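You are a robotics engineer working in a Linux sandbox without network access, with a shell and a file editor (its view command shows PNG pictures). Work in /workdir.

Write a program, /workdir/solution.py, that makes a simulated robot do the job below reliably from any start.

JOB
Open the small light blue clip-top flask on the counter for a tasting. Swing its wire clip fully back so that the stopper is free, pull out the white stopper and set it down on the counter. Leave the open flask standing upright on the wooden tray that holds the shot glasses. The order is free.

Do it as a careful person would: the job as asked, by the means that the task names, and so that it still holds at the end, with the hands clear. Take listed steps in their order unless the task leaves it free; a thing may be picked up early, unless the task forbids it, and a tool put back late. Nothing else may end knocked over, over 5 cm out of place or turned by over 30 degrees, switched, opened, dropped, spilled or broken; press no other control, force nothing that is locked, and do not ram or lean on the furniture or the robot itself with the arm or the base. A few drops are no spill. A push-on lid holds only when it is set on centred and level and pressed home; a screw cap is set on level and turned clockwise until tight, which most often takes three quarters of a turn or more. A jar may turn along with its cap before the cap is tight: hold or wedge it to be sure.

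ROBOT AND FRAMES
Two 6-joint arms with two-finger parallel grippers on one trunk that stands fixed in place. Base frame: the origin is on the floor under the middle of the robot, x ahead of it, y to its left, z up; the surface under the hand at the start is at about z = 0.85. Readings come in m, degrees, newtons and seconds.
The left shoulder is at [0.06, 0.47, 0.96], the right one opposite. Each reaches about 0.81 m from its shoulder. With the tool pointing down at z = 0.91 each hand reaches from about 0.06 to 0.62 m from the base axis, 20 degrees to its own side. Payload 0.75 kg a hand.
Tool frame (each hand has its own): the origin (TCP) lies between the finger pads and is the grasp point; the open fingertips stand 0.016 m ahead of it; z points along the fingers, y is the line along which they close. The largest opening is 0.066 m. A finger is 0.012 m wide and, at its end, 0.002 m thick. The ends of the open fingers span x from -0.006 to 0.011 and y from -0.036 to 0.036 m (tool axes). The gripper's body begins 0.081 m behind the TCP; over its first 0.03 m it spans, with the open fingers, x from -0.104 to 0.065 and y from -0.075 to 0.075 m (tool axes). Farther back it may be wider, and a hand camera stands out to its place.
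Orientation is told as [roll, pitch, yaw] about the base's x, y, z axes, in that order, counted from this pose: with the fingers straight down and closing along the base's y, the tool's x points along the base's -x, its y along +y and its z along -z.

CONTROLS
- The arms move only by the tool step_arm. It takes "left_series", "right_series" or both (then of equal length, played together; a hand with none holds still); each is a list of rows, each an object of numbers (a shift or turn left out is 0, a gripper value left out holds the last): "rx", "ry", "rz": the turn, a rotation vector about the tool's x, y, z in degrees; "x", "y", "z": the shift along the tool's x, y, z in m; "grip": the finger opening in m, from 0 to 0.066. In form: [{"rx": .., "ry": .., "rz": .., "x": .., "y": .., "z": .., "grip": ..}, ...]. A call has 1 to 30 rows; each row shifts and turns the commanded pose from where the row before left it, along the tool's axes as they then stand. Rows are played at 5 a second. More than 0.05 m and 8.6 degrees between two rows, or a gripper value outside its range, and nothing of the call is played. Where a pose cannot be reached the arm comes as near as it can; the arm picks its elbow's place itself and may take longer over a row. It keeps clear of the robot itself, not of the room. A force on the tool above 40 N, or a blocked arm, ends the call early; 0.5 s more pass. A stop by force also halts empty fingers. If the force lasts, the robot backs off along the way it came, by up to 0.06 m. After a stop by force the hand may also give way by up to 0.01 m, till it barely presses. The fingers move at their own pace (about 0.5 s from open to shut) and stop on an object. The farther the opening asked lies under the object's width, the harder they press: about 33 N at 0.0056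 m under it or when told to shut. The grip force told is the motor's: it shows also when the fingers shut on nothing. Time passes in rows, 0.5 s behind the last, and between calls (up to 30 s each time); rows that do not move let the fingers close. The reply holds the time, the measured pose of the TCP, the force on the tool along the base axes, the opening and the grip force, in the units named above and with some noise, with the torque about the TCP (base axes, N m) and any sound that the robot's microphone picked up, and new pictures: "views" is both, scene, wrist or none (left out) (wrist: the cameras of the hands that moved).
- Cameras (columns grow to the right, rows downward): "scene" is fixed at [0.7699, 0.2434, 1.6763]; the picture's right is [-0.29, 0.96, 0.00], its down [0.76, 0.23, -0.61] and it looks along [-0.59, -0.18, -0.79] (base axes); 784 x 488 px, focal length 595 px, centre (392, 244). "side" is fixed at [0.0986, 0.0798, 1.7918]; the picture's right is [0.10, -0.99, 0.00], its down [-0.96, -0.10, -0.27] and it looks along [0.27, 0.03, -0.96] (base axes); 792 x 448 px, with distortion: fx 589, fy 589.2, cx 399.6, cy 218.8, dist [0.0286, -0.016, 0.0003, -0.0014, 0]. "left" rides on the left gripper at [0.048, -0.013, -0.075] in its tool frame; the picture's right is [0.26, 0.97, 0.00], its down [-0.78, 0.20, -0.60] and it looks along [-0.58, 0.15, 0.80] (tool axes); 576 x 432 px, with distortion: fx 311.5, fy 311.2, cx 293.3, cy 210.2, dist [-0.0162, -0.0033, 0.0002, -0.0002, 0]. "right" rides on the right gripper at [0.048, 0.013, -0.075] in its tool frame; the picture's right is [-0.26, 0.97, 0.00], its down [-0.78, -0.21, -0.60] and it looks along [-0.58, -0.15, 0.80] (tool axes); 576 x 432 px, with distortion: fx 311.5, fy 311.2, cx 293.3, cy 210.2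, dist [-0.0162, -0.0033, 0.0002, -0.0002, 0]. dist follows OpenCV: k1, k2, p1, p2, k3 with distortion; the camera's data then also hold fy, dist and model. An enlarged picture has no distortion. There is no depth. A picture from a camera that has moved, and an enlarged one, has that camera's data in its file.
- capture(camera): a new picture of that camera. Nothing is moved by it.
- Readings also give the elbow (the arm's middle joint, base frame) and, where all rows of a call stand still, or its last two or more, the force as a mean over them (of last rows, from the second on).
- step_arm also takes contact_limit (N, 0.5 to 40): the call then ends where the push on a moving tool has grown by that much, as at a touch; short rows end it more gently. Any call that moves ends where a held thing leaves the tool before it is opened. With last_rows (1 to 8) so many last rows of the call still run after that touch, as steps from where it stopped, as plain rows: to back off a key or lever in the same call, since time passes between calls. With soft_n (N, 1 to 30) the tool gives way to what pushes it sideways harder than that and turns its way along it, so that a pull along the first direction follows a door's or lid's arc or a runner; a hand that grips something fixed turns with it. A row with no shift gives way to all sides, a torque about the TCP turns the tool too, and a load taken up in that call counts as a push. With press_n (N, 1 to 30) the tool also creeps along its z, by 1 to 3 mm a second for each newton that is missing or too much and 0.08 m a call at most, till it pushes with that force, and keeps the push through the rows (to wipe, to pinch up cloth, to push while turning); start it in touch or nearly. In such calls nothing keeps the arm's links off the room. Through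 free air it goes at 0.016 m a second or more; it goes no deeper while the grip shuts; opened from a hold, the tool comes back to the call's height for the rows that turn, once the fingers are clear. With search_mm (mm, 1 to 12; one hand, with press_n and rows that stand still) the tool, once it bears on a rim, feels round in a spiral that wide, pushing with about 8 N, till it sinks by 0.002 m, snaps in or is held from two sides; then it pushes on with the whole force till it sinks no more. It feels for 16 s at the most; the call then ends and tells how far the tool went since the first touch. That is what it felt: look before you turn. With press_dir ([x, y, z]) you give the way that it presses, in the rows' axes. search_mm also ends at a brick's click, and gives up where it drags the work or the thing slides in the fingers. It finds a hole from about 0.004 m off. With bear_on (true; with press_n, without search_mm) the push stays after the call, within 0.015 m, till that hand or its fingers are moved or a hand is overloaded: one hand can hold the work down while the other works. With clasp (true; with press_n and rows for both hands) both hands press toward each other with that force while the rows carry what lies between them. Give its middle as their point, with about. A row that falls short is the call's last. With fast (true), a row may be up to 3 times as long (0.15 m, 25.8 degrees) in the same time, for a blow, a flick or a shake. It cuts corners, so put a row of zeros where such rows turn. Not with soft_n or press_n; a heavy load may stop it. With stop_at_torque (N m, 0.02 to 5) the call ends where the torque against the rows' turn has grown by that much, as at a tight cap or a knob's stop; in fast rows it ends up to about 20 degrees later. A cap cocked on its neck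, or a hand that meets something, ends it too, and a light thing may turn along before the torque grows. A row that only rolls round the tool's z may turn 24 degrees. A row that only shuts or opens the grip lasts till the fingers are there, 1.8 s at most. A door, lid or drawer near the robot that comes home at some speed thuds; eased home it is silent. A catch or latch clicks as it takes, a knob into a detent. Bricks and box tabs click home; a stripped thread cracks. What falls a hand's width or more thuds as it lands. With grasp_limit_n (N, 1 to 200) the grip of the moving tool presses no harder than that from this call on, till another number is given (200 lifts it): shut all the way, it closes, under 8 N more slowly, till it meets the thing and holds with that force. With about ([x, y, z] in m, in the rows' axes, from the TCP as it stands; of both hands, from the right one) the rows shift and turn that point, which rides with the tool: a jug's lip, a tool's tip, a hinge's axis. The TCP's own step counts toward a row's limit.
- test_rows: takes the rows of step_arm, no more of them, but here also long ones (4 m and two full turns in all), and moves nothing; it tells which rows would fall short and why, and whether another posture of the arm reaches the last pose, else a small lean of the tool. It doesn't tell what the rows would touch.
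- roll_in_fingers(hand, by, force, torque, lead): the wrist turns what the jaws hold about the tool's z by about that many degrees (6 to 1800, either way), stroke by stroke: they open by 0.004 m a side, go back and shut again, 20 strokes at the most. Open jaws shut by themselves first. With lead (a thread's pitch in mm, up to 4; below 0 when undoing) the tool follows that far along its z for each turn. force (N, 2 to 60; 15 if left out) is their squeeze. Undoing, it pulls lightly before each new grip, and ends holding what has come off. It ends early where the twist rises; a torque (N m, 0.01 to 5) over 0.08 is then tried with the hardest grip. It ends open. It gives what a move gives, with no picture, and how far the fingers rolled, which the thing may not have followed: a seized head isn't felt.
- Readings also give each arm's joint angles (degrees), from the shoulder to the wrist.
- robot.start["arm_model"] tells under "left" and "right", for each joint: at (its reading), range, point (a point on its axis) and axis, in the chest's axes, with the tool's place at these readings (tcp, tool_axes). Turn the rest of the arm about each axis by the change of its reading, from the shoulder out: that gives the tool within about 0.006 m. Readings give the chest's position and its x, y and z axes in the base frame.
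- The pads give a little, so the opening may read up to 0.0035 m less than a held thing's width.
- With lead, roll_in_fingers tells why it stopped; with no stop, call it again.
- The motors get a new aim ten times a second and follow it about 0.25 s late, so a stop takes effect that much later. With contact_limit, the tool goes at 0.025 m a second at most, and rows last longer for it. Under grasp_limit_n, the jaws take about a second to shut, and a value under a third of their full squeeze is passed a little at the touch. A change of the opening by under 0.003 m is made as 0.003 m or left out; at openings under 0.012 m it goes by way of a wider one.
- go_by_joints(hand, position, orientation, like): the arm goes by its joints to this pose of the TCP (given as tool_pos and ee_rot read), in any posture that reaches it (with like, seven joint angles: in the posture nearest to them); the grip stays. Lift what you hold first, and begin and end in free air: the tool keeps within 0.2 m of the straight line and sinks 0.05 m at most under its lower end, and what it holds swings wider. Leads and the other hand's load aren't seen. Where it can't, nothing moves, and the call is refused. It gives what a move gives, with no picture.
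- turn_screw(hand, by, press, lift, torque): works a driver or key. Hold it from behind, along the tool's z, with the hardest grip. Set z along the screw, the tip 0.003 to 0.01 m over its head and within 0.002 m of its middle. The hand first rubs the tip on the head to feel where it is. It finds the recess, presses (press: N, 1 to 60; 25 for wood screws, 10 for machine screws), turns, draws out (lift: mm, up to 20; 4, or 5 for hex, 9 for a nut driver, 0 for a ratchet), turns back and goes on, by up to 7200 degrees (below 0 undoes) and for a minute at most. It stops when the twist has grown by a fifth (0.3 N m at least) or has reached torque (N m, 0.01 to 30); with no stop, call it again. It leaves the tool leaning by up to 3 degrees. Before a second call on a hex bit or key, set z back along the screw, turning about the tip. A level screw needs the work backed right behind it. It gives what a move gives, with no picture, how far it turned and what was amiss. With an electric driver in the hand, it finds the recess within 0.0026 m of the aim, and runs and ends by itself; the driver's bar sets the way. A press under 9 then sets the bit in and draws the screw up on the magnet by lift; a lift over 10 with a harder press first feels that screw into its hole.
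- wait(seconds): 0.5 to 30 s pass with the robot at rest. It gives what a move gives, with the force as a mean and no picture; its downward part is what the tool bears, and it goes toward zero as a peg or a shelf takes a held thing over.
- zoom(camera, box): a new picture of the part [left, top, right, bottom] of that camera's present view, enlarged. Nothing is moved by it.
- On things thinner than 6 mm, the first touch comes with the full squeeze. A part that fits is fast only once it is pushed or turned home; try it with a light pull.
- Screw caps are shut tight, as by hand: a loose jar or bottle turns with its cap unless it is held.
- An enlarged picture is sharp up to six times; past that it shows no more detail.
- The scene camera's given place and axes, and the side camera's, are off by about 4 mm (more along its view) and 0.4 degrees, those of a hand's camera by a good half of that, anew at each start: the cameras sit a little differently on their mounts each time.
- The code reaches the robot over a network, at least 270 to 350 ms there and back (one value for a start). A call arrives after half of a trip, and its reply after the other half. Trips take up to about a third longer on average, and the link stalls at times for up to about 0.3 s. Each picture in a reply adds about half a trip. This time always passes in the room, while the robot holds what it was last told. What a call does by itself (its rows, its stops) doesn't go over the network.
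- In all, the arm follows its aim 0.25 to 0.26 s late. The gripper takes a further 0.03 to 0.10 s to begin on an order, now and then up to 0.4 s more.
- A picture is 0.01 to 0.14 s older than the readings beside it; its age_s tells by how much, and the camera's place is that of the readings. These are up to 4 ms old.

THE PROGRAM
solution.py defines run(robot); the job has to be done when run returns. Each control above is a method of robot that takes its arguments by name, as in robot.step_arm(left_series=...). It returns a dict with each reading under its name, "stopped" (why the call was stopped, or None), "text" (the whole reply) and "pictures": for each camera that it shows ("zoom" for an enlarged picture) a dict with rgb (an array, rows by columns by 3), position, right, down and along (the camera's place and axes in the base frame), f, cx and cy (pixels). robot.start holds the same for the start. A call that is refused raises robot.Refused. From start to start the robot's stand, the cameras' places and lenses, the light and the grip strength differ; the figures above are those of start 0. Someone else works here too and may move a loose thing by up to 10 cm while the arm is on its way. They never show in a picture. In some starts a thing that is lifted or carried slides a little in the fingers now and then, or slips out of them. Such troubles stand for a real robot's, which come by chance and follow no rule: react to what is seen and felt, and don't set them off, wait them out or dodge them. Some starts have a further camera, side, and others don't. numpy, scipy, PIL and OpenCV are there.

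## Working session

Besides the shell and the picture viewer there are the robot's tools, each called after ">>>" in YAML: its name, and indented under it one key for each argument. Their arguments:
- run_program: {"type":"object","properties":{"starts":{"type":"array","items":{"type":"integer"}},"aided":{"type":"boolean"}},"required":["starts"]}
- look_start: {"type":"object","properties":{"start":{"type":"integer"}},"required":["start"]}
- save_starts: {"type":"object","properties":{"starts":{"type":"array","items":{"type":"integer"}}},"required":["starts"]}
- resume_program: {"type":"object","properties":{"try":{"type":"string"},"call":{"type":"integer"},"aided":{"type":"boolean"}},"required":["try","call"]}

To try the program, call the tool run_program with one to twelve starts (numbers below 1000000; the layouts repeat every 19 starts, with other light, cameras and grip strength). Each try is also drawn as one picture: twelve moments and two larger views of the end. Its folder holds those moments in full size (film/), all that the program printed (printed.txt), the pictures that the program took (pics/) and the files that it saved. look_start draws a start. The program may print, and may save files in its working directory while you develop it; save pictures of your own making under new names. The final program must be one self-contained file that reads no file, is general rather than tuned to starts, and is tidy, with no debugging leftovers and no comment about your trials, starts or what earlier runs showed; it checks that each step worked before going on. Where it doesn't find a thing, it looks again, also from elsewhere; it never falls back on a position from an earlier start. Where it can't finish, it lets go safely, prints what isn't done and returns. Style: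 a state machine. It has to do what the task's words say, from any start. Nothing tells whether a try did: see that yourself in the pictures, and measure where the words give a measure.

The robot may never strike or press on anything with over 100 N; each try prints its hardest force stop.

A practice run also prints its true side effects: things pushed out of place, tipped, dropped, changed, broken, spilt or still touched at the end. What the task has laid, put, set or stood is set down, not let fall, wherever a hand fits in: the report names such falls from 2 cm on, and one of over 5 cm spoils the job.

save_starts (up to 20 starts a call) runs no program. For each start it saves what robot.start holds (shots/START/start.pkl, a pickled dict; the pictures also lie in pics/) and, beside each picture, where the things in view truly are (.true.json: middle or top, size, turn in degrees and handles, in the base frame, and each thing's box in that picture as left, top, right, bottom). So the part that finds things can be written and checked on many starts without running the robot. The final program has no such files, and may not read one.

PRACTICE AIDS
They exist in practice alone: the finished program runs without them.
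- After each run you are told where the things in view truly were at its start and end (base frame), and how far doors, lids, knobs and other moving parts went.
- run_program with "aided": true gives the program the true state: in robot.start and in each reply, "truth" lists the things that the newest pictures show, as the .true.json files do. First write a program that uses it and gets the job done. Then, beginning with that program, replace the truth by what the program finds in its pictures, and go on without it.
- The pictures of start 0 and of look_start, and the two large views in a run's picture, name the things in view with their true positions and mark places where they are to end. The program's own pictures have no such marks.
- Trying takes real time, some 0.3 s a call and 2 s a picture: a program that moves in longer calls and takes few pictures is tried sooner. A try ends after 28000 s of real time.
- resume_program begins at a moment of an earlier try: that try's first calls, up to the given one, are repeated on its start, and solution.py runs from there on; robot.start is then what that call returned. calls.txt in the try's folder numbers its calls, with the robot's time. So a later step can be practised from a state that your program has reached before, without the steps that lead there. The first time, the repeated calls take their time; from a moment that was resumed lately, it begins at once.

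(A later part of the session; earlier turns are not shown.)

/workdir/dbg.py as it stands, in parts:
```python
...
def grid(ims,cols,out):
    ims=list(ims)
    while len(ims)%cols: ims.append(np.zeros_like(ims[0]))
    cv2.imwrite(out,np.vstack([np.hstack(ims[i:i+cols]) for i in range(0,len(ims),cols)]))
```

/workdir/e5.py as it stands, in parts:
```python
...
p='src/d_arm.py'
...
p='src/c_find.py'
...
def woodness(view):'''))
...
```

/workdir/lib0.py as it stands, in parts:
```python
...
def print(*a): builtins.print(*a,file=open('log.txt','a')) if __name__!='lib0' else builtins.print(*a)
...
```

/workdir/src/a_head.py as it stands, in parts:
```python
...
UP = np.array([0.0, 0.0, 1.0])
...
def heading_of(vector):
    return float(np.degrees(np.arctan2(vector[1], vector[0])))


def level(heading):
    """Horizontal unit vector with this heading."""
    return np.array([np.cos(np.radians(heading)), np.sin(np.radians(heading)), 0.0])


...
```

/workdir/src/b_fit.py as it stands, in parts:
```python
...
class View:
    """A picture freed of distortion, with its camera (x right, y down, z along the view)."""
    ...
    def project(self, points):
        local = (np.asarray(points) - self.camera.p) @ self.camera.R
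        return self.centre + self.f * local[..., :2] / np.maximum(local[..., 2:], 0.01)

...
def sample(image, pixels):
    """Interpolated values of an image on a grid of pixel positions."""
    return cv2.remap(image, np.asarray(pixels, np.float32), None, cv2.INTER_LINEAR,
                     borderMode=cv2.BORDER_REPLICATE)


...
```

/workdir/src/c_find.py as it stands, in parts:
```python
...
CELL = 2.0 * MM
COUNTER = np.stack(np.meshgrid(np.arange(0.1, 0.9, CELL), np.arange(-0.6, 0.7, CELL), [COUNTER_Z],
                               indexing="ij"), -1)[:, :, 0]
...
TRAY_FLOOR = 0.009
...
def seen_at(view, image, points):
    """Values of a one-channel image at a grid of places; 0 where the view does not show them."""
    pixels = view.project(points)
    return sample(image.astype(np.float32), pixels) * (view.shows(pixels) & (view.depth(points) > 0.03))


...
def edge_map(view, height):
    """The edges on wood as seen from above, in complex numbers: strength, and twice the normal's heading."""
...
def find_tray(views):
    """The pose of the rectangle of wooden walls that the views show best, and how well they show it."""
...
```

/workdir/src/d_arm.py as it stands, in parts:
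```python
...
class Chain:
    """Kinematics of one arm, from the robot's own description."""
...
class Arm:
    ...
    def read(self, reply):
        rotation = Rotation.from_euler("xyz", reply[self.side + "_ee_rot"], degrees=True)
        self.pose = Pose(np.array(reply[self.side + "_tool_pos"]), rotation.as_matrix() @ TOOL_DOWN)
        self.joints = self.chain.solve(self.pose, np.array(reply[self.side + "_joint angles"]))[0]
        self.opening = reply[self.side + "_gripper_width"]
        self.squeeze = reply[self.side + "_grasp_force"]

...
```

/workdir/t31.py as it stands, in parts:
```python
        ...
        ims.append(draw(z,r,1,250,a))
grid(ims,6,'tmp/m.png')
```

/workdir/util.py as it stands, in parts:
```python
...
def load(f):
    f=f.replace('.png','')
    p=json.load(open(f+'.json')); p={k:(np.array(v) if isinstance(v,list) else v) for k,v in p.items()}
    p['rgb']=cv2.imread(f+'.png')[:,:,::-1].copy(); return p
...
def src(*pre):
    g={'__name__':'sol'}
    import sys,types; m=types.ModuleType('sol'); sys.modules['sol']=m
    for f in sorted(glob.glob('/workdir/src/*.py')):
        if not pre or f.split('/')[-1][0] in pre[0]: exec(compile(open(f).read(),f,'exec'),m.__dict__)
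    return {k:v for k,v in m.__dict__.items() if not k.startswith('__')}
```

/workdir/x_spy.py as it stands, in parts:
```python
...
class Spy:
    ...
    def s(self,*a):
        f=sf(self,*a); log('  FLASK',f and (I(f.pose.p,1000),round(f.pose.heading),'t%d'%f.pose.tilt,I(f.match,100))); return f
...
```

```bash
cd /workdir && cat src/e_*.py
```

```text
# ---------------------------------------------------------------- the job

@dataclass(frozen=True)
class Stance:
    """A tool's place at the flask, in mm, with y counted toward the arm's own side, and its aim in degrees."""
    x: float
    y: float
    z: float
    dip: float
    twist: float = 0.0

    def at(self, arm, back=0.0, flask=None):
        """The pose for this arm, drawn back from the flask's axis by a distance."""
        frame = flask or arm.flask.pose
        side = np.sign(frame.inverse()(arm.chain.shoulder)[1])
        heading = -side * (90.0 + self.twist)
        return frame @ Pose(MM * np.array([self.x, side * self.y, self.z]) - back * level(heading),
                            aim(heading, self.dip))

    def aimed(self, arm, axes):
        """The pose for this arm, turned about the part that it works on until the tool has these axes."""
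        pose, anchor = self.at(arm), arm.flask.pose(min(self.z * MM, STOPPER_Z) * UP)
        return pose.turned(axes @ pose.R.T, anchor)


AT_NECK = Stance(-2.0, -16.0, 116.0, dip=28.0, twist=8.0)
AT_BODY = Stance(1.0, 9.0, 95.0, dip=28.0, twist=8.0)
OVER_CATCH = Stance(24.5, 11.0, 174.0, dip=45.0)
AT_STOPPER = Stance(0.0, 5.0, 153.5, dip=45.0)
OVERLOOK = Stance(0.0, 35.0, 178.0, dip=45.0)
OVER_FALLEN = Stance(16.0, 0.0, 72.0, dip=18.0, twist=90.0)
FINGERTIP = np.array([0.008, 0.0, 0.016])
PAD = np.array([0.003, 0.0, 0.009])
CATCH_OPENING = 0.058
STOPPER_OPENING = 0.04
CLIP_FREE = 10.0
CLIP_BACK = 81.0
TRAVEL_Z = 1.07
CARRY_LIFT = TRAY_HEIGHT + 0.022
LOW_LIFT = 0.035
# Uncertainties of an estimate of the flask, in the terms of varied().
UNSURE = np.array([12.0, 12.0, 12.0, 4.0, 4.0, 3.0, 2.0])
JOSTLED = np.array([5.0, 5.0, 4.0, 3.0, 3.0, 5.0, 5.0])
IN_HAND = np.array([4.0, 4.0, 4.0, 3.0, 3.0, 1.0, 1.0])
NEAR = np.array([3.0, 3.0, 3.0, 2.0, 2.0, 2.0, 2.0])
STEADY = np.array([3.0, 3.0, 3.0, 0.7, 0.7, 1.0, 2.0])


class State(Enum):
    """The steps of the job; each value names the method that does it and returns the next state."""
    SURVEY = "survey"
    APPROACH = "approach"
    HOLD_NECK = "hold_neck"
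    PRESENT = "present"
    RELEASE_CATCH = "release_catch"
    HOLD_BODY = "hold_body"
    SWING_CLIP = "swing_clip"
    CARRY = "carry"
    PULL_STOPPER = "pull_stopper"
    LAY_STOPPER = "lay_stopper"
    LEAVE_FLASK = "leave_flask"
    RECOVER = "recover"
    STAND_UP = "stand_up"
    FETCH_STOPPER = "fetch_stopper"
    DONE = "done"


class Job:
    MOST_VISITS = 10

    def __init__(self, robot):
        self.failures = (Trouble, robot.Refused)
        self.rig = Rig(robot)
        self.holder, self.opener = self.arms = tuple(self.rig.arms.values())
        self.bearer = self.opener
        self.views, self.tray = {}, None
        self.standing = self.held = None
        self.body_grip = AT_BODY
        self.clip = 0.0
        self.stopper_out = self.stopper_laid = self.on_tray = self.flask_left = False

    def run(self):
        state, visits, reason = State.SURVEY, Counter(), "a step had no effect"
        while state is not State.DONE and visits[state] < self.MOST_VISITS:
            visits[state] += 1
            try:
                state = getattr(self, state.value)()
            except self.failures as failure:
                state, reason = State.RECOVER, failure
        if state is not State.DONE:
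            self.give_up(reason)

    def give_up(self, reason):
        for arm in (self.opener, self.holder):
            try:
                self.clear(arm)
            except self.failures as failure:
                print(f"The {arm.side} hand could not be drawn back: {failure}")
        parts = {"the clip is not swung back": self.clip > CLIP_BACK, "the stopper is not out": self.stopper_out,
                 "the stopper is not set down on the counter": self.stopper_laid,
                 "the open flask is not left standing on the tray": self.flask_left}
        print(f"Not finished ({reason}):", "; ".join(part for part, done in parts.items() if not done))

    # ------------------------------------------------------------ the usual states

    def survey(self):
        """Finds the flask and the tray."""
        flask = tray = None
        for views in self.vantages():
            flask, tray = flask or self.spot_flask(views), tray or self.spot_tray(views)
            if flask and tray:
                self.holder.flask = self.opener.flask = flask
                self.tray = tray
                return State.APPROACH if flask.pose.tilt < 30.0 else State.STAND_UP
        raise Trouble(f"the {'tray' if flask else 'flask'} is not to be seen")

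    def approach(self):
        """Brings the holder up to the flask, and makes sure that the flask has not been moved meanwhile."""
        holder = self.holder
        self.travel(holder, AT_NECK.at(holder, back=0.1))
        again = self.spot_flask(self.overview())
        if again and norm(again.top - holder.flask.top) > 0.02:
            holder.flask = again
            return State.APPROACH if again.pose.tilt < 30.0 else State.RECOVER
        flask = self.look(holder, UNSURE, reach=0.06)
        holder.flask = facing(flask, charm_way(self.rig.view(holder.side), flask.pose) + 0.2 * flask.pose.R[:, 0])
        holder.move(AT_NECK.at(holder, back=0.05))
        self.look(holder, NEAR, clip=True)
        return State.HOLD_NECK if self.clip < CLIP_FREE else State.HOLD_BODY

    def hold_neck(self):
        self.take_flask(AT_NECK)
        return State.PRESENT

    def present(self):
        """Brings the opener over the held flask; first moves the flask if it stands badly for two hands."""
        opener = self.opener
        if not self.suits_both(self.holder.flask.pose):
            self.bring_to_middle()
        opener.flask = Flask(self.sighted())
        opener.grip(CATCH_OPENING)
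        self.travel(opener, OVERLOOK.at(opener, back=0.06))
        self.look(opener, UNSURE, reach=0.08)
        return State.RELEASE_CATCH if self.clip < CLIP_FREE else State.SWING_CLIP

    def release_catch(self):
        """Sets a fingertip on the stopper behind the clip's bar, and pushes harder until the bar gives way."""
        holder, opener = self.arms
        opener.move(OVER_CATCH.at(opener, back=0.03))
        self.look(opener, NEAR)
        self.home_in(opener, OVER_CATCH)
        if not opener.touch_down(0.014):
            raise Trouble("the fingertip missed the stopper")
        forward = opener.flask.pose.R[:, 0]
        # Along an arm its joints' friction bears most of the load, so less of that part is commanded.
        push, brace = (forward - 0.6 * (forward @ arm.outward) * arm.outward for arm in (opener, holder))
        self.strain([(force * push - (2.0 + 0.1 * force) * UP, -force * brace - 3.0 * UP)
                     for force in np.arange(6.0, 37.0, 2.5)], 0.015 * forward)
        opener.move(opener.pose.shifted(0.015 * UP - 0.003 * forward), OVERLOOK.at(opener, back=0.02).shifted(0.01 * UP))
        self.straighten()
        self.look(opener, JOSTLED, reach=0.04, clip=True)
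        return State.HOLD_NECK if self.clip < CLIP_FREE else State.HOLD_BODY

    def hold_body(self):
        """Takes the flask under the clip's pivot, which leaves the clip its whole way."""
        presented = self.holder.holding
        self.take_flask(self.body_grip)
        return State.SWING_CLIP if presented else State.PRESENT

    def swing_clip(self):
        """Leads the clip round to its stop with one finger, which starts just clear of the stopper's rim."""
        opener = self.opener
        opener.grip(STOPPER_OPENING)
        opener.move(OVERLOOK.at(opener))
        frame = self.look(opener, JOSTLED, reach=0.04, clip=True).pose
        if self.clip < CLIP_FREE:
            raise Trouble("the clip is on its catch")
        axes, before = opener.goal.R, self.clip
        finger = axes @ FINGERTIP - 0.5 * STOPPER_OPENING * frame.R[:, 0]
        side = np.sign(frame.inverse()(opener.chain.shoulder)[1])
        angles = np.linspace(min(self.clip, 65.0) - 13.0, CLIP_OPEN + 10.0, 9)
        tips = clip_point(angles, np.interp(angles, (0.0, 25.0, 45.0), (0.0305, 0.033, 0.03)),
                          side * np.interp(angles, (22.0, 50.0), (1.1, 0.2)))
        path = [Pose(tip - finger, axes) for tip in frame(tips)]
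        opener.move(path[0].shifted(0.006 * UP), within=0.002)
        if self.clip < 28.0 and opener.touch_down(0.01, LIGHT_TOUCH):
            rise = opener.pose.p[2] + 0.002 - path[0].p[2]
            path = [pose.shifted(rise * share * UP) for pose, share in zip(path, np.linspace(1.0, 0.0, len(path)))]
        if opener.feel(*path):
            opener.touch_down(0.014, LIGHT_TOUCH)
        opener.move(opener.pose.backed(0.012).shifted(0.018 * UP), OVERLOOK.at(opener))
        self.look(opener, NEAR, clip=True)
        if self.clip > CLIP_BACK:
            return State.CARRY
        if self.clip > before + 5.0 or self.clip < 50.0:
            return State.SWING_CLIP
        self.body_grip = replace(AT_BODY, z=AT_BODY.z - 3.0)
        return State.HOLD_BODY

    def carry(self):
        """Carries the flask over the tray's wall and stands it on a bare place toward the opener."""
        self.park(self.opener)
        foot = self.sighted().p
        self.lift_flask(CARRY_LIFT)
        for _ in range(3):
            before = self.tray
            wish = before.p + 0.11 * level(heading_of(self.opener.chain.shoulder - before.p))
            spot = free_spot(self.views.values(), wish, beyond_tray(before, COUNTER) < -0.045, TRAY_FLOOR)
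            goal = self.carried(foot, spot)
            self.move_flask(goal.shifted((CARRY_LIFT - TRAY_FLOOR) * UP))
            self.tray = self.spot_tray(self.overview()) or before
            if norm(self.tray.p - before.p) < 0.015:
                break
        self.set_down(goal)
        self.on_tray = beyond_tray(self.tray, self.sighted().p) < -0.015
        if not self.on_tray:
            raise Trouble("the flask has missed the tray")
        return State.LEAVE_FLASK if self.stopper_out else State.PULL_STOPPER

    def pull_stopper(self):
        """Grips the stopper's head, as steeply as the reach allows, and pulls against the holder until it comes up."""
        opener = self.opener
        opener.flask = Flask(self.sighted())
        heading = heading_of(opener.flask.top - opener.chain.shoulder) + 13.0
        choice = self.easiest([(opener, AT_STOPPER.aimed(opener, aim(heading, dip))) for dip in range(45, 12, -8)])
        if not choice:
            self.bring_to_middle()
            return State.PULL_STOPPER
        grip = choice[1]
        opener.grip(STOPPER_OPENING)
        self.travel(opener, grip.backed(0.08))
        self.look(opener, UNSURE, reach=0.06)
        opener.move(AT_STOPPER.aimed(opener, grip.R).backed(0.035))
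        self.look(opener, JOSTLED, clip=True)
        self.check_clip()
        self.home_in(opener, AT_STOPPER)
        if not opener.grasp():
            raise Trouble("the fingers missed the stopper")
        if not self.strain([(force * UP, -0.9 * force * UP) for force in np.arange(8.0, 54.0, 3.0)], 0.012 * UP):
            raise Trouble("the stopper does not come out")
        if not opener.holding:
            raise Trouble("the fingers slid off the stopper")
        self.stopper_out = True
        return State.LAY_STOPPER

    def lay_stopper(self):
        """Sets the stopper down on a bare place of the counter."""
        arm = self.bearer
        spot = self.middle(np.linalg.norm(COUNTER - self.holder.flask.pose.p - [0.0, 0.02, 0.0], axis=2) > 0.14)
        dip = np.clip(np.degrees(np.arcsin(-arm.pose.R[2, 2])), 38.0, 45.0)
        over = Pose(spot + 0.05 * UP, aim(1.3 * heading_of(spot - arm.chain.shoulder), dip))
        high = max(arm.pose.p[2] + 0.01, COUNTER_Z + 0.19)
        arm.move(raised(arm.pose, high), raised(over, high - 0.04), over)
        if not (arm.touch_down(0.06) and arm.holding):
            raise Trouble("the stopper has not been set down")
        arm.let_go(STOPPER_OPENING)
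        self.park(arm)
        self.stopper_laid = find_stopper(self.overview().values(), spot + 0.01 * UP, 0.08) is not None
        return self.what_is_left()

    def leave_flask(self):
        """Lets the flask go, and sees whether it has stayed upright with its clip back."""
        holder = self.holder
        holder.let_go()
        holder.move(holder.pose.shifted(-0.04 * level(heading_of(holder.pose.R[:, 2]))), speed=0.04)
        if (self.standing.inverse() @ self.look(holder, JOSTLED, clip=True).pose).tilt > 12.0:
            raise Trouble("the flask has not stayed upright")
        self.check_clip()
        self.park(holder)
        self.flask_left = True
        return self.what_is_left()

    def what_is_left(self):
        """The next state once the stopper is out and no hand has it."""
        if self.flask_left:
            return State.DONE if self.stopper_laid else State.FETCH_STOPPER
        return State.LEAVE_FLASK if self.on_tray else State.CARRY

    # ------------------------------------------------------------ the states after a mishap

    def recover(self):
        """Goes on with a stopper that is in hand; else clears the hands, so that all can be looked at afresh."""
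        self.rig.relax(*self.arms)
        if self.stopper_out and self.bearer.holding:
            return State.LAY_STOPPER
        self.clear(self.opener)
        if self.stopper_out and self.on_tray and self.holder.holding:
            return State.LEAVE_FLASK
        self.clear(self.holder)
        return self.what_is_left() if self.flask_left else State.SURVEY

    def stand_up(self):
        """Takes the fallen flask from above and stands it up; one that lies too far for that is first laid nearer."""
        self.holder.flask = self.opener.flask = facing(self.holder.flask, UP)
        self.on_tray = False
        stances = [replace(OVER_FALLEN, dip=dip) for dip in (18.0, 28.0, 0.0, -22.0, -45.0)]
        choices = [(arm, stance.at(arm), stance) for stance in stances for arm in self.arms]
        arm, _, stance = self.easiest(choices[:4]) or self.easiest(choices) or (None,) * 3
        if arm is None:
            raise Trouble("the fallen flask is out of reach")
        arm.go(stance.at(arm, back=0.13))
        self.look(arm, UNSURE, reach=0.06)
        arm.move(stance.at(arm, back=0.04))
        self.look(arm, JOSTLED)
        self.home_in(arm, stance)
        arm.touch_down(0.02, LIGHT_TOUCH)
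        arm.move(arm.pose.shifted(0.002 * UP))
        held = arm.pose.inverse() @ arm.flask.pose
        if not arm.grasp():
            raise Trouble("the fingers missed the fallen flask")
        arm.move(arm.pose.shifted(0.13 * UP))
        if stance.dip <= 0.0:
            arm.move(Pose(self.middle(np.linalg.norm(COUNTER - arm.chain.shoulder, axis=2) < 0.48) + 0.15 * UP, arm.pose.R))
            arm.move(arm.pose.shifted(-0.09 * UP))
            return State.RECOVER
        goal = upright(*self.middle(), 180.0)
        arm.go(goal.shifted(0.1 * UP) @ held.inverse())
        arm.move(goal.shifted(LOW_LIFT * UP) @ held.inverse())
        guess = Flask(arm.pose @ held, self.clip, self.parts)
        flask = max((rough_fit(view, guess, 2.0 * UNSURE, 0.04) for view in self.close_ups(guess)), key=lambda fit: fit.score)
        if flask.seen:
            arm.move(arm.pose.turned(righting(flask.pose.R[:, 2]), arm.pose.p))
        return State.RECOVER

    def fetch_stopper(self):
        """Picks the stopper up from where it has fallen or rolled to."""
        places = (find_stopper(views.values(), self.middle() + 0.012 * UP, 0.4) for views in self.vantages())
        place = next((place for place in places if place is not None), None)
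        if place is None:
            raise Trouble("the stopper is not to be seen")
        choice = self.easiest([(arm, Pose(place + 0.08 * UP, aim(heading_of(place - arm.chain.shoulder), dip)))
                               for dip in (80.0, 65.0, 50.0) for arm in self.arms])
        if not choice:
            raise Trouble("the stopper is out of reach")
        arm, over = choice
        arm.grip(STOPPER_OPENING)
        self.travel(arm, over)
        for height in (0.035, 0.008):
            place = find_stopper([self.rig.view(arm.side)], place, 0.05)
            if place is None:
                raise Trouble(f"the {arm.side} camera does not find the stopper")
            arm.move(arm.pose.shifted(0.005 * UP), Pose(place + height * UP - over.R @ PAD, over.R))
            arm.touch_down(height + 0.02, LIGHT_TOUCH)
            place[2] = arm.pose(PAD)[2]
        arm.move(arm.pose.shifted(0.002 * UP))
        if not arm.grasp():
            raise Trouble("the fingers missed the stopper")
        self.bearer = arm
        return State.LAY_STOPPER

    # ------------------------------------------------------------ looking

    @property
    def parts(self):
        return (BODY,) if self.stopper_out else (BODY, STOPPER)

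    def overview(self):
        return {camera: self.rig.view(camera) for camera in self.rig.fixed}

    def vantages(self):
        """Yields the fixed cameras' pictures with the arms out of the way, then with a hand's from several places."""
        for arm in self.arms:
            self.park(arm)
        self.views = self.overview()
        yield self.views
        for arm, y in ((self.opener, -0.15), (self.holder, 0.15), (self.holder, 0.3)):
            arm.move(Pose(np.array([0.28, y, 1.11]), TOOL_DOWN))
            yield {**self.overview(), arm.side: self.rig.view(arm.side)}
            self.park(arm)

    def spot_flask(self, views):
        """The flask, standing or lying, as the best of these cameras shows it; or None."""
        found, way = [], np.zeros(3)
        for camera, view in views.items():
            standing, fallen = standing_map(view), fallen_map(view)
            if max(standing.max(), fallen.max()) > 0.25:
                close = self.rig.close_up(camera, view, best_cell(standing) + 0.07 * UP, 0.13)
                flask = max(standing_fit(close, Flask(upright(*best_cell(standing), 0.0), self.clip, self.parts + (WIRE,))),
                            fallen_fit(close, Flask(upright(*best_cell(fallen), 0.0), self.clip, self.parts)),
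                            key=lambda fit: replace(fit, parts=self.parts).score)
                if flask.seen:
                    found.append(flask)
                    way += charm_way(close, flask.pose)
        return facing(max(found, key=lambda fit: fit.score), way) if found else None

    @staticmethod
    def spot_tray(views):
        tray, score = find_tray(views.values())
        return tray if score > 0.09 else None

    def close_ups(self, flask):
        return [self.rig.close_up(camera, view, flask.pose(0.08 * UP), 0.11) for camera, view in self.views.items()]

    def sighted(self):
        """Where the held flask stands by the fixed cameras, or else by the holder's own estimate."""
        top, heading = self.holder.flask.top, self.holder.flask.pose.heading
        floor = COUNTER_Z + TRAY_FLOOR * (beyond_tray(self.tray, top) < 0.0)
        guess = Flask(upright(*top[:2], floor, heading), self.clip, self.parts + (WIRE,))
        fits = [standing_fit(view, guess, [heading]) for view in self.close_ups(guess)]
        tops = [fit.top for fit in fits if fit.seen] or [top]
        return upright(*np.mean(tops, axis=0)[:2], floor, heading)

    def look(self, arm, spread, reach=0.02, clip=False):
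        """Renews an arm's estimate of the flask with its camera; with clip, also the clip's angle."""
        wire_known = not (clip or arm.holding or arm.flask.pose.tilt > 30.0)
        view = self.rig.view(arm.side)
        flask = rough_fit(view, Flask(arm.flask.pose, self.clip, self.parts + (WIRE,) * wire_known), spread, reach)
        views = [view, self.rig.close_up(arm.side, view, flask.pose([0.006, 0.0, 0.125]), 0.045)]
        flask = fit_flask(views, flask, spread, (1.5, 1.0, 0.7, 0.5, 0.4))
        if not flask.seen:
            raise Trouble(f"the {arm.side} camera does not find the flask where it was")
        if clip:
            flask = fit_clip(views, flask)
            if flask.match[WIRE] < 0.22:
                raise Trouble(f"the {arm.side} camera does not make out the clip")
            self.clip = float(np.clip(flask.clip, 0.0, CLIP_OPEN))
        arm.flask = flask
        return flask

    def look_in_hand(self):
        """Sees how the flask now sits in the holder's fingers."""
        holder = self.holder
        if not holder.holding:
            raise Trouble("the flask has left the fingers")
        holder.flask = replace(holder.flask, pose=holder.pose @ self.held)
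        self.held = holder.pose.inverse() @ self.look(holder, IN_HAND).pose

    def check_clip(self):
        if self.clip < CLIP_BACK - 2.0:
            raise Trouble("the clip has not stayed back")

    def middle(self, allowed=True):
        """A bare place of the counter between the arms, clear of the tray."""
        wish = 0.5 * (self.holder.chain.shoulder + self.opener.chain.shoulder) + [0.35, -0.05, 0.0]
        return free_spot(self.views.values(), wish, allowed & (beyond_tray(self.tray, COUNTER) > 0.09))

    # ------------------------------------------------------------ moving the hands

    @staticmethod
    def easiest(choices):
        """Of (arm, pose, ...) choices the first that is easy to reach, else the least stretched; None if none will do."""
        bends = [min(arm.chain.bend(pose), EASY_BEND) for arm, pose, *_ in choices]
        return choices[int(np.argmax(bends))] if max(bends) > LEAST_BEND else None

    @staticmethod
    def travel(arm, goal):
        """Goes to a pose by a way that lies above all that stands on the counter."""
        arm.move(raised(arm.pose, TRAVEL_Z), raised(goal, TRAVEL_Z), goal)

    @staticmethod
    def park(arm):
        """Draws an empty hand back and up, and out of the other's way."""
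        if arm.pose.p[2] < TRAVEL_Z:
            back = arm.pose.backed(0.06)
            arm.move(back, raised(back, TRAVEL_Z).shifted(-0.02 * arm.outward))
        inward = -np.sign(arm.chain.shoulder[1])
        arm.go(Pose(np.append(arm.chain.shoulder[:2] + [0.24, 0.2 * inward], TRAVEL_Z + 0.04), aim(70.0 * inward, 50.0)))

    def clear(self, arm):
        """Sets down what a hand holds, a lifted flask where it last stood, and parks the hand."""
        if arm.holding:
            if arm is self.holder and self.held:
                self.move_flask(raised(self.standing, (arm.pose @ self.held).p[2]))
            arm.touch_down(0.25)
        if arm.opening < WIDE_OPEN - 0.003:
            arm.let_go()
        if arm is self.holder:
            self.held = None
        self.park(arm)

    def home_in(self, arm, stance):
        """Moves and looks in turn until the tool has its place at the flask."""
        for share in (1.0, 0.8, 0.6, 0.6):
            place = arm.pose.toward(stance.aimed(arm, arm.pose.R), share).p
            arm.move(Pose(place, arm.goal.R), speed=0.05, within=0.0015)
            self.look(arm, STEADY)
            miss = norm(stance.aimed(arm, arm.pose.R).p - arm.pose.p)
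            if miss < 0.002:
                break
        if miss > 0.004:
            raise Trouble(f"the {arm.side} hand does not get to its place at the flask")

    def strain(self, loads, travel):
        """Puts pairs of forces on the opener and the holder in turn; tells whether they parted by that travel."""
        holder, opener = self.arms
        goal = opener.pose.p - holder.pose.p + travel
        holder.stay()
        opener.stay()
        with suppress(Trouble):
            for push, brace in loads:
                self.rig.play({opener: opener.bearing(push), holder: holder.bearing(brace)})
                if (opener.pose.p - holder.pose.p - goal) @ travel > 0.0:
                    break
        self.rig.relax(holder, opener)
        return (opener.pose.p - holder.pose.p - goal + 0.2 * travel) @ travel > 0.0

    # ------------------------------------------------------------ moving the flask

    def take_flask(self, stance):
        """Closes the holder on the flask, anew if it holds it, and presses the flask lightly on what it stands on."""
        holder = self.holder
        if holder.holding:
            holder.let_go()
            self.look(holder, JOSTLED)
        holder.move(stance.at(holder, back=0.01))
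        self.look(holder, NEAR)
        self.home_in(holder, stance)
        self.standing = holder.flask.pose
        self.held = holder.pose.inverse() @ self.standing
        if not (holder.grasp() and holder.touch_down(0.015, LIGHT_TOUCH)):
            raise Trouble("the fingers missed the flask")

    def move_flask(self, *poses):
        self.holder.move(*(pose @ self.held.inverse() for pose in poses), speed=0.06)

    def lift_flask(self, height):
        self.on_tray = False
        self.move_flask(self.standing.shifted(height * UP))
        self.look_in_hand()
        self.move_flask(self.standing.shifted(height * UP))

    def carried(self, foot, spot):
        """The standing pose moved from foot to spot, and turned with the waist so that the wrist keeps its posture."""
        shoulder = self.holder.chain.shoulder
        swing = turn((heading_of(spot - shoulder) - heading_of(foot - shoulder)) * UP)
        return self.standing.turned(swing, foot).shifted(spot - foot)

    def set_down(self, goal):
        self.move_flask(goal.shifted(LOW_LIFT * UP))
        self.look_in_hand()
        self.move_flask(goal.shifted(0.015 * UP))
        self.land(0.045, FIRM_TOUCH)

    def straighten(self):
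        """Stands the flask at its place again after a push has moved it and turned it in the fingers."""
        self.look_in_hand()
        lifted = self.standing.shifted(0.008 * UP)
        self.move_flask(Pose(np.append(self.holder.flask.pose.p[:2], lifted.p[2]), lifted.R), lifted)
        self.land(0.025, LIGHT_TOUCH)

    def land(self, depth, lag):
        """Lowers the held flask until it stands."""
        if not self.holder.touch_down(depth, lag):
            raise Trouble("the flask met nothing to stand on")
        self.standing = self.holder.pose @ self.held
        self.holder.flask = replace(self.holder.flask, pose=self.standing)

    def suits_both(self, pose):
        """Whether the hands can work on the flask from opposite sides where it stands."""
        bends = [arm.chain.bend(stance.at(arm, flask=pose)) for arm, stance in zip(self.arms, (AT_BODY, AT_STOPPER))]
        return abs(pose.R[0, 0]) > 0.9 and beyond_tray(self.tray, pose.p) > 0.06 and min(bends) > EASY_BEND

    def bring_to_middle(self):
        """Stands the flask on a bare place between the arms, with its hinge pointing from one to the other."""
        self.park(self.opener)
        foot, spot = self.sighted().p, self.middle()
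        square = turn(-0.5 * wrap(2.0 * self.standing.heading) * UP)
        goal = Pose(self.carried(foot, spot).p, square @ self.standing.R)
        height = CARRY_LIFT if beyond_tray(self.tray, np.linspace(foot, spot)).min() < 0.05 else LOW_LIFT
        self.lift_flask(height)
        self.move_flask(goal.shifted(height * UP))
        self.set_down(goal)


def run(robot):
    Job(robot).run()
```

```bash
cd /workdir && cat mk.sh dbg.py x_spy.py util.py t32.py sm.py lg.sh st.sh seg.sh ed.py; ls runs | tail -30; ls shots
```

```text
cat src/[a-e]_*.py dbg.py x_spy.py "$@" > solution.py
def draw(view,flask,k=1.0,crop=None,text=''):
    im=cv2.resize(view.rgb[:,:,::-1],None,fx=k,fy=k,interpolation=cv2.INTER_CUBIC)
    allp=[]
    for part,col in zip((BODY,STOPPER,WIRE),((0,0,255),(0,200,0),(255,0,255))):
        if part not in flask.parts: continue
        pts,n=part_line(view,flask,part)
        for u in (view.project(flask.pose(pts))+.5)*k-.5:
            cv2.circle(im,tuple(int(a) for a in np.clip(u,-9999,9999)*16),20,col,-1,cv2.LINE_AA,4); allp.append(u)
    if crop:
        allp=np.clip(allp,0,im.shape[1::-1]); c=(allp.min(0)+allp.max(0))/2; h=max(np.ptp(allp,axis=0).max()*1.25,60)
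        im=cv2.resize(cv2.getRectSubPix(im,(int(h),int(h)),tuple(map(float,np.clip(c,0,np.array(im.shape[1::-1])-1)))),(crop,crop),interpolation=cv2.INTER_AREA)
    t=text+' %.2f %.2f %.2f c%.0f'%(*flask.match,flask.clip)
    cv2.putText(im,t,(3,14),0,.45,(0,0,0),3); cv2.putText(im,t,(3,14),0,.45,(0,255,255),1)
    return im
def grid(ims,cols,out):
    ims=list(ims)
    while len(ims)%cols: ims.append(np.zeros_like(ims[0]))
    cv2.imwrite(out,np.vstack([np.hstack(ims[i:i+cols]) for i in range(0,len(ims),cols)]))


import pickle, builtins, traceback
np.set_printoptions(suppress=True,linewidth=200,precision=4)
def log(*a): builtins.print(*a,file=open('log.txt','a'))
I=lambda v,k=1:' '.join('%.0f'%(a*k) for a in v)
J=lambda v,k=1:'['+' '.join('%.1f'%(a*k) for a in v)+']'
class Spy:
    def __init__(s,robot): s.r=robot; s.start=robot.start; s.Refused=robot.Refused; s.n=0; s.last=robot.start; s.views=[]
    def thing(s,name):
        for t in s.last.get('truth',[]):
            if name in t['name']: return t
    def __getattr__(s,name):
        def call(**kw):
            r=getattr(s.r,name)(**kw); s.n+=1; s.last=r
            heard=[l for l in r['text'].split('\n') if 'sound' in l or 'heard' in l]
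            if name=='step_arm':
                f,c,st=s.thing('flask'),s.thing('wire clip'),s.thing('stopper')
                log('%d t%.0f'%(s.n,r['t']),*['%s%d [%s] F[%s] w%.1f g%.1f'%(h[0].upper(),len(kw[h+'_series']),I(r[h+'_tool_pos'],1000),I(r[h+'_contact_force']),r[h+'_gripper_width']*1000,r[h+'_grasp_force']) for h in ('left','right') if h+'_series' in kw],
                    '| f[%s] y%.0f t%s'%(I(f['centre'],1000),f['yaw'],f['tilt']) if f else '', 'c%.1f'%c['now'] if c else '', 's[%s]'%I(st['centre'],1000) if st else '', r['stopped'] or '', *heard)
            elif name=='go_by_joints': h=kw['hand']; log('%d t%.0f GO'%(s.n,r['t']),h,I(r[h+'_tool_pos'],1000),'j',I(r[h+'_joint angles']),r['stopped'] or '',*heard)
            elif heard: log(s.n,name,*heard)
            return r
        return call
def _wrap():
    for st in State:
        if st is State.DONE: continue
        def make(name,fn):
            def w(self):
                log('STATE',name,'call',self.rig.robot.n)
                try: return fn(self)
                except self.failures as e: log('TROUBLE',name,e); raise
            return w
        setattr(Job,st.value,make(st.value,getattr(Job,st.value)))
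    view=Rig.view
    def v(self,*a,**k):
        r=view(self,*a,**k); self.robot.views=self.robot.views[-1:]+[r]; return r
    Rig.view=v
    look=Job.look
    def l(self,arm,spread,*a,**k):
        g=arm.flask; S=self.rig.robot; c0=self.clip
        try: return look(self,arm,spread,*a,**k)
        finally:
            f=replace(arm.flask,clip=self.clip); cv2.imwrite('look%03d.png'%S.n,draw(S.views[0],f,2,450,'%d %s'%(S.n,arm.side)))
            T=lambda f:(f.pose.p,f.pose.R,f.clip,f.parts)
            enc=lambda v:dict(rgb=cv2.imencode('.png',v.rgb)[1],f=v.f,cx=v.centre[0]+.5,cy=v.centre[1]+.5,position=v.camera.p,right=v.camera.R[:,0],down=v.camera.R[:,1],along=v.camera.R[:,2])
            pickle.dump(dict(tag='',side=arm.side,tool=(arm.pose.p,arm.pose.R),opening=arm.opening,guess=T(replace(g,clip=c0)),fit=T(f),spread=spread,k=k,out=self.stopper_out,pics=[enc(v) for v in S.views],truth=[S.last.get('truth')]),open('look%03d.pkl'%S.n,'wb'))
            t=f.pose.inverse()@arm.pose
            log('  look',S.n,arm.side[0],'d',J(f.top-g.top,1000),'r',J(turn_of(f.pose.R@g.pose.R.T)),'m',I(f.match,100),'clip %.0f'%self.clip,'tool',J(t.p,1000),'h%.0f'%heading_of(t.R[:,2]))
    Job.look=l
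    sf=Job.spot_flask
    def s(self,*a):
        f=sf(self,*a); log('  FLASK',f and (I(f.pose.p,1000),round(f.pose.heading),'t%d'%f.pose.tilt,I(f.match,100))); return f
    Job.spot_flask=s
    si=Job.sighted
    def s2(self):
        r=si(self); log('  SIGHT',I(r.p,1000)); return r
    Job.sighted=s2
    G=globals(); ft,fs=find_tray,free_spot
    def t(*a):
        r=ft(*a); log('  TRAY',I(r[0].p,1000),round(r[0].heading),'%.2f'%r[1]); return r
    def p(*a):
        r=fs(*a); log('  SPOT',I(r,1000),'wish',I(a[1],1000)); return r
    fst=find_stopper
    def q(*a):
        r=fst(*a); log('  STOPPER',r if r is None else I(r,1000)); return r
    G['find_tray'],G['free_spot'],G['find_stopper']=t,p,q
_wrap()
def run(robot):
    j=Job(Spy(robot)); log('mounts',J(j.holder.mount,1000),J(j.opener.mount,1000)); j.run(); log('END trims',J(j.holder.trim),J(j.opener.trim))
import json, cv2, numpy as np
def load(f):
    f=f.replace('.png','')
    p=json.load(open(f+'.json')); p={k:(np.array(v) if isinstance(v,list) else v) for k,v in p.items()}
    p['rgb']=cv2.imread(f+'.png')[:,:,::-1].copy(); return p
import glob
def src(*pre):
    g={'__name__':'sol'}
    import sys,types; m=types.ModuleType('sol'); sys.modules['sol']=m
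    for f in sorted(glob.glob('/workdir/src/*.py')):
        if not pre or f.split('/')[-1][0] in pre[0]: exec(compile(open(f).read(),f,'exec'),m.__dict__)
    return {k:v for k,v in m.__dict__.items() if not k.startswith('__')}
from util import *; globals().update(src()); import pickle,time
np.set_printoptions(suppress=True,precision=3,linewidth=200)
st=pickle.load(open('shots/0/start.pkl','rb'))
for side,s in (('left',-1),('right',1)):
    c=Chain(st,side); t=time.time()
    print(c.posture(Pose(np.append(c.shoulder[:2]+[.24,.2*s],1.11),aim(70*s,50))).round(),time.time()-t)
    print(c.posture(Pose(np.array([.41,-.05,.92]),aim(0,18))).round(),c.posture(Pose(np.array([.28,-.15*s,1.11]),TOOL_DOWN)).round())
print(c.bend(Pose(np.array([.468,.15,1.008]),aim(70,13))))
for n in range(0,20,2):
    st=pickle.load(open('shots/%d/start.pkl'%n,'rb')); vs=[View(st['pictures'][c]) for c in ('scene','side')]
    tray=find_tray(vs)[0]; wish=tray.p+.11*level(heading_of(c.shoulder-tray.p))
    print(n,[(1000*(free_spot(v,wish,beyond_tray(tray,COUNTER)<-.045,TRAY_FLOOR)-wish))[:2].round() for v in (vs,vs[:1])],find_stopper(vs,np.array([.41,-.05,.862]),.4))
for d in sorted(glob.glob('runs/031*')+glob.glob('runs/029*')):
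    vs=[View(load(sorted(glob.glob(d+'/pics/*_%s.png'%c))[-1])) for c in ('scene','side')]
    o=[]
    for v in vs:
        white = seen_at(v, whiteness(v.tone), COUNTER + .012 * UP)
        s=(cv2.GaussianBlur(white, (0, 0), 0.006 / CELL) - 2.5 * cv2.GaussianBlur(white, (0, 0), 0.025 / CELL))*(np.linalg.norm(COUNTER-[.41,-.05,.85],axis=2)<.4)
        for k in range(2):
            b=best_cell(s); o+=[b[:2],round(float(s.max()),2)]; s[np.linalg.norm(COUNTER-b,axis=2)<.03]=0
    print(d[5:],*o)
import sys,glob,re
for d in sorted(glob.glob('runs/%s_start*'%sys.argv[1]),key=lambda d:int(d.split('start')[1])):
    L=open(d+'/log.txt').read().split('\n'); o=[]
    for l in L:
        if l.startswith('STATE'): w=l.split(); o.append(''.join(p[:3].title() for p in w[1].split('_'))+w[3])
        elif l.startswith('TROUBLE'): o.append('<<'+l[8:70]+'>>')
        elif 'FLASK' in l: o.append(re.sub("[',]",'',l[8:]))
        elif 'TRAY' in l: o.append('T('+l[7:].replace(' 850','')+')')
        elif 'heard' in l: o.append('*'+l.split('heard')[1][2:22]+'*')
        elif 'stopped' in l: o.append('!stop'+l.split()[0])
    print(d[5:],' '.join(o))
cut -c1-${2:-150} $(ls -d runs/*_start$1 | tail -1)/log.txt | grep -vE "^[0-9]+ t"
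awk -v a=$2 -v b=$3 '/^[0-9]+ t/ && $1>=a && $1<=b' $(ls -d runs/*_start$1 | tail -1)/log.txt | cut -c1-190
# seg.sh run_start a b : log between calls, compact
awk -v a=$2 -v b=$3 '/^[0-9]+ t/{n=$1} /^  look/{n=$2} n>=a && n<=b' runs/$1/log.txt | sed -E 's/^([0-9]+) t[0-9]+ /\1 /; s/ g0\.[0-9]//g' | cut -c1-${4:-160}
def sub(p,*pairs):
    s=open(p).read()
    for a,b in pairs:
        assert s.count(a)==1,(p,a,s.count(a)); s=s.replace(a,b)
    open(p,'w').write(s)
def between(p,a,b,new):
    s=open(p).read(); assert s.count(a)==1,(a,s.count(a)); i=s.index(a); j=s.index(b,i+1) if b else len(s)
    open(p,'w').write(s[:i]+new+s[j:])
022_start1
023_start1
023_start2
023_start3
023_start4
023_start6
023_start7
024_start3
024_start6
025_start1
026_start10
026_start11
026_start12
026_start13
026_start15
026_start9
027_start9
028_start9
029_start20
029_start21
029_start22
029_start23
029_start24
029_start25
029_start26
029_start27
030_start25
031_start25
031_start28
031_start29
0
1
10
11
12
13
14
15
16
17
18
19
2
3
4
5
6
7
8
9
```

```bash
cd /workdir && cat > t33.py <<'E'
from util import *; globals().update(src()); import pickle,time
np.set_printoptions(suppress=True,precision=2,linewidth=200)
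st=pickle.load(open('shots/0/start.pkl','rb')); c=Chain(st,'right')
ims=[]
for n in range(0,20):
    st=pickle.load(open('shots/%d/start.pkl'%n,'rb')); vs=[View(st['pictures'][c]) for c in ('scene','side')]
    tray=find_tray(vs)[0]; wish=tray.p+.11*level(heading_of(c.shoulder-tray.p))
    o=[]
    for views in (vs,vs[:1]):
        height=TRAY_FLOOR
        places = COUNTER + height * UP
        cl=[cv2.GaussianBlur(np.abs(edge_map(view, height)) ** 3 + 1.0 - seen_at(view, woodness(view), places), (0, 0), 0.006 / CELL) for view in views]
        cl=cv2.GaussianBlur(np.min(cl, axis=0), (0, 0), 0.02 / CELL)
        at=lambda p: cl[int((p[0]-.1)/CELL),int((p[1]+.6)/CELL)]
        o+=[at(wish),at(tray.p),at(tray.p+[-.04,.11,0]),at(tray.p+[.06,.11,0]),at(tray.p+[.10,-.56,0]),9]
    print(n,np.array(o))
E
python3 t33.py
```

```text
0 [0.03 0.01 0.11 0.14 0.86 9.   0.03 0.01 0.18 0.34 0.92 9.  ]
1 [0.02 0.   0.15 0.14 0.82 9.   0.02 0.01 0.66 0.36 0.85 9.  ]
2 [0.05 0.01 0.13 0.15 0.9  9.   0.71 0.08 0.71 0.98 0.91 9.  ]
3 [0.05 0.   0.07 0.13 0.99 9.   0.05 0.01 0.11 0.19 1.   9.  ]
4 [0.04 0.01 0.1  0.15 0.86 9.   0.07 0.01 0.16 0.26 0.91 9.  ]
5 [0.08 0.01 0.06 0.07 0.91 9.   0.3  0.01 0.06 0.1  0.97 9.  ]
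6 [0.05 0.01 0.23 0.1  0.89 9.   0.07 0.01 0.24 0.15 0.91 9.  ]
7 [0.04 0.   0.07 0.14 0.97 9.   0.06 0.   0.11 0.27 0.97 9.  ]
8 [0.08 0.01 0.15 0.17 0.89 9.   0.08 0.05 0.51 1.   0.91 9.  ]
9 [0.04 0.01 0.15 0.19 0.62 9.   0.04 0.01 0.39 1.   0.62 9.  ]
10 [0.13 0.02 0.07 0.06 0.82 9.   0.19 0.02 0.08 0.08 1.   9.  ]
11 [0.03 0.   0.12 0.22 0.91 9.   0.06 0.01 0.19 0.99 0.92 9.  ]
12 [0.07 0.   0.07 0.09 0.93 9.   0.07 0.01 0.12 0.16 0.96 9.  ]
13 [0.05 0.01 0.1  0.12 0.91 9.   0.05 0.01 0.14 0.22 0.92 9.  ]
14 [0.03 0.   0.06 0.12 0.83 9.   0.06 0.   0.12 0.21 0.95 9.  ]
15 [0.03 0.   0.11 0.15 0.91 9.   0.03 0.01 0.56 1.   0.91 9.  ]
16 [0.06 0.   0.12 0.18 0.97 9.   0.06 0.06 0.4  1.   0.98 9.  ]
17 [0.05 0.   0.13 0.18 0.76 9.   0.06 0.   0.35 0.99 0.87 9.  ]
18 [0.03 0.   0.11 0.13 0.86 9.   0.06 0.   0.16 0.29 0.96 9.  ]
19 [0.02 0.   0.1  0.13 0.93 9.   0.03 0.01 0.32 1.   0.93 9.  ]
```

```bash
cd /workdir && cat > t34.py <<'E'
from util import *; globals().update(src()); exec(open('dbg.py').read())
ims=[]
for d in sorted(glob.glob('runs/031*')+glob.glob('runs/029*'))[:12]:
    for c in ('scene','side'):
        v=View(load(sorted(glob.glob(d+'/pics/*_%s.png'%c))[-1]))
        P=COUNTER[50:300,130:400]+.012*UP
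        im=sample(v.rgb,v.project(P))[::-1,::-1,::-1].copy()
        cv2.putText(im,d[5:],(3,14),0,.45,(0,255,255),1); ims.append(im)
grid(ims,6,'tmp/m.png')
E
python3 t34.py
```

```text
(no output)
```

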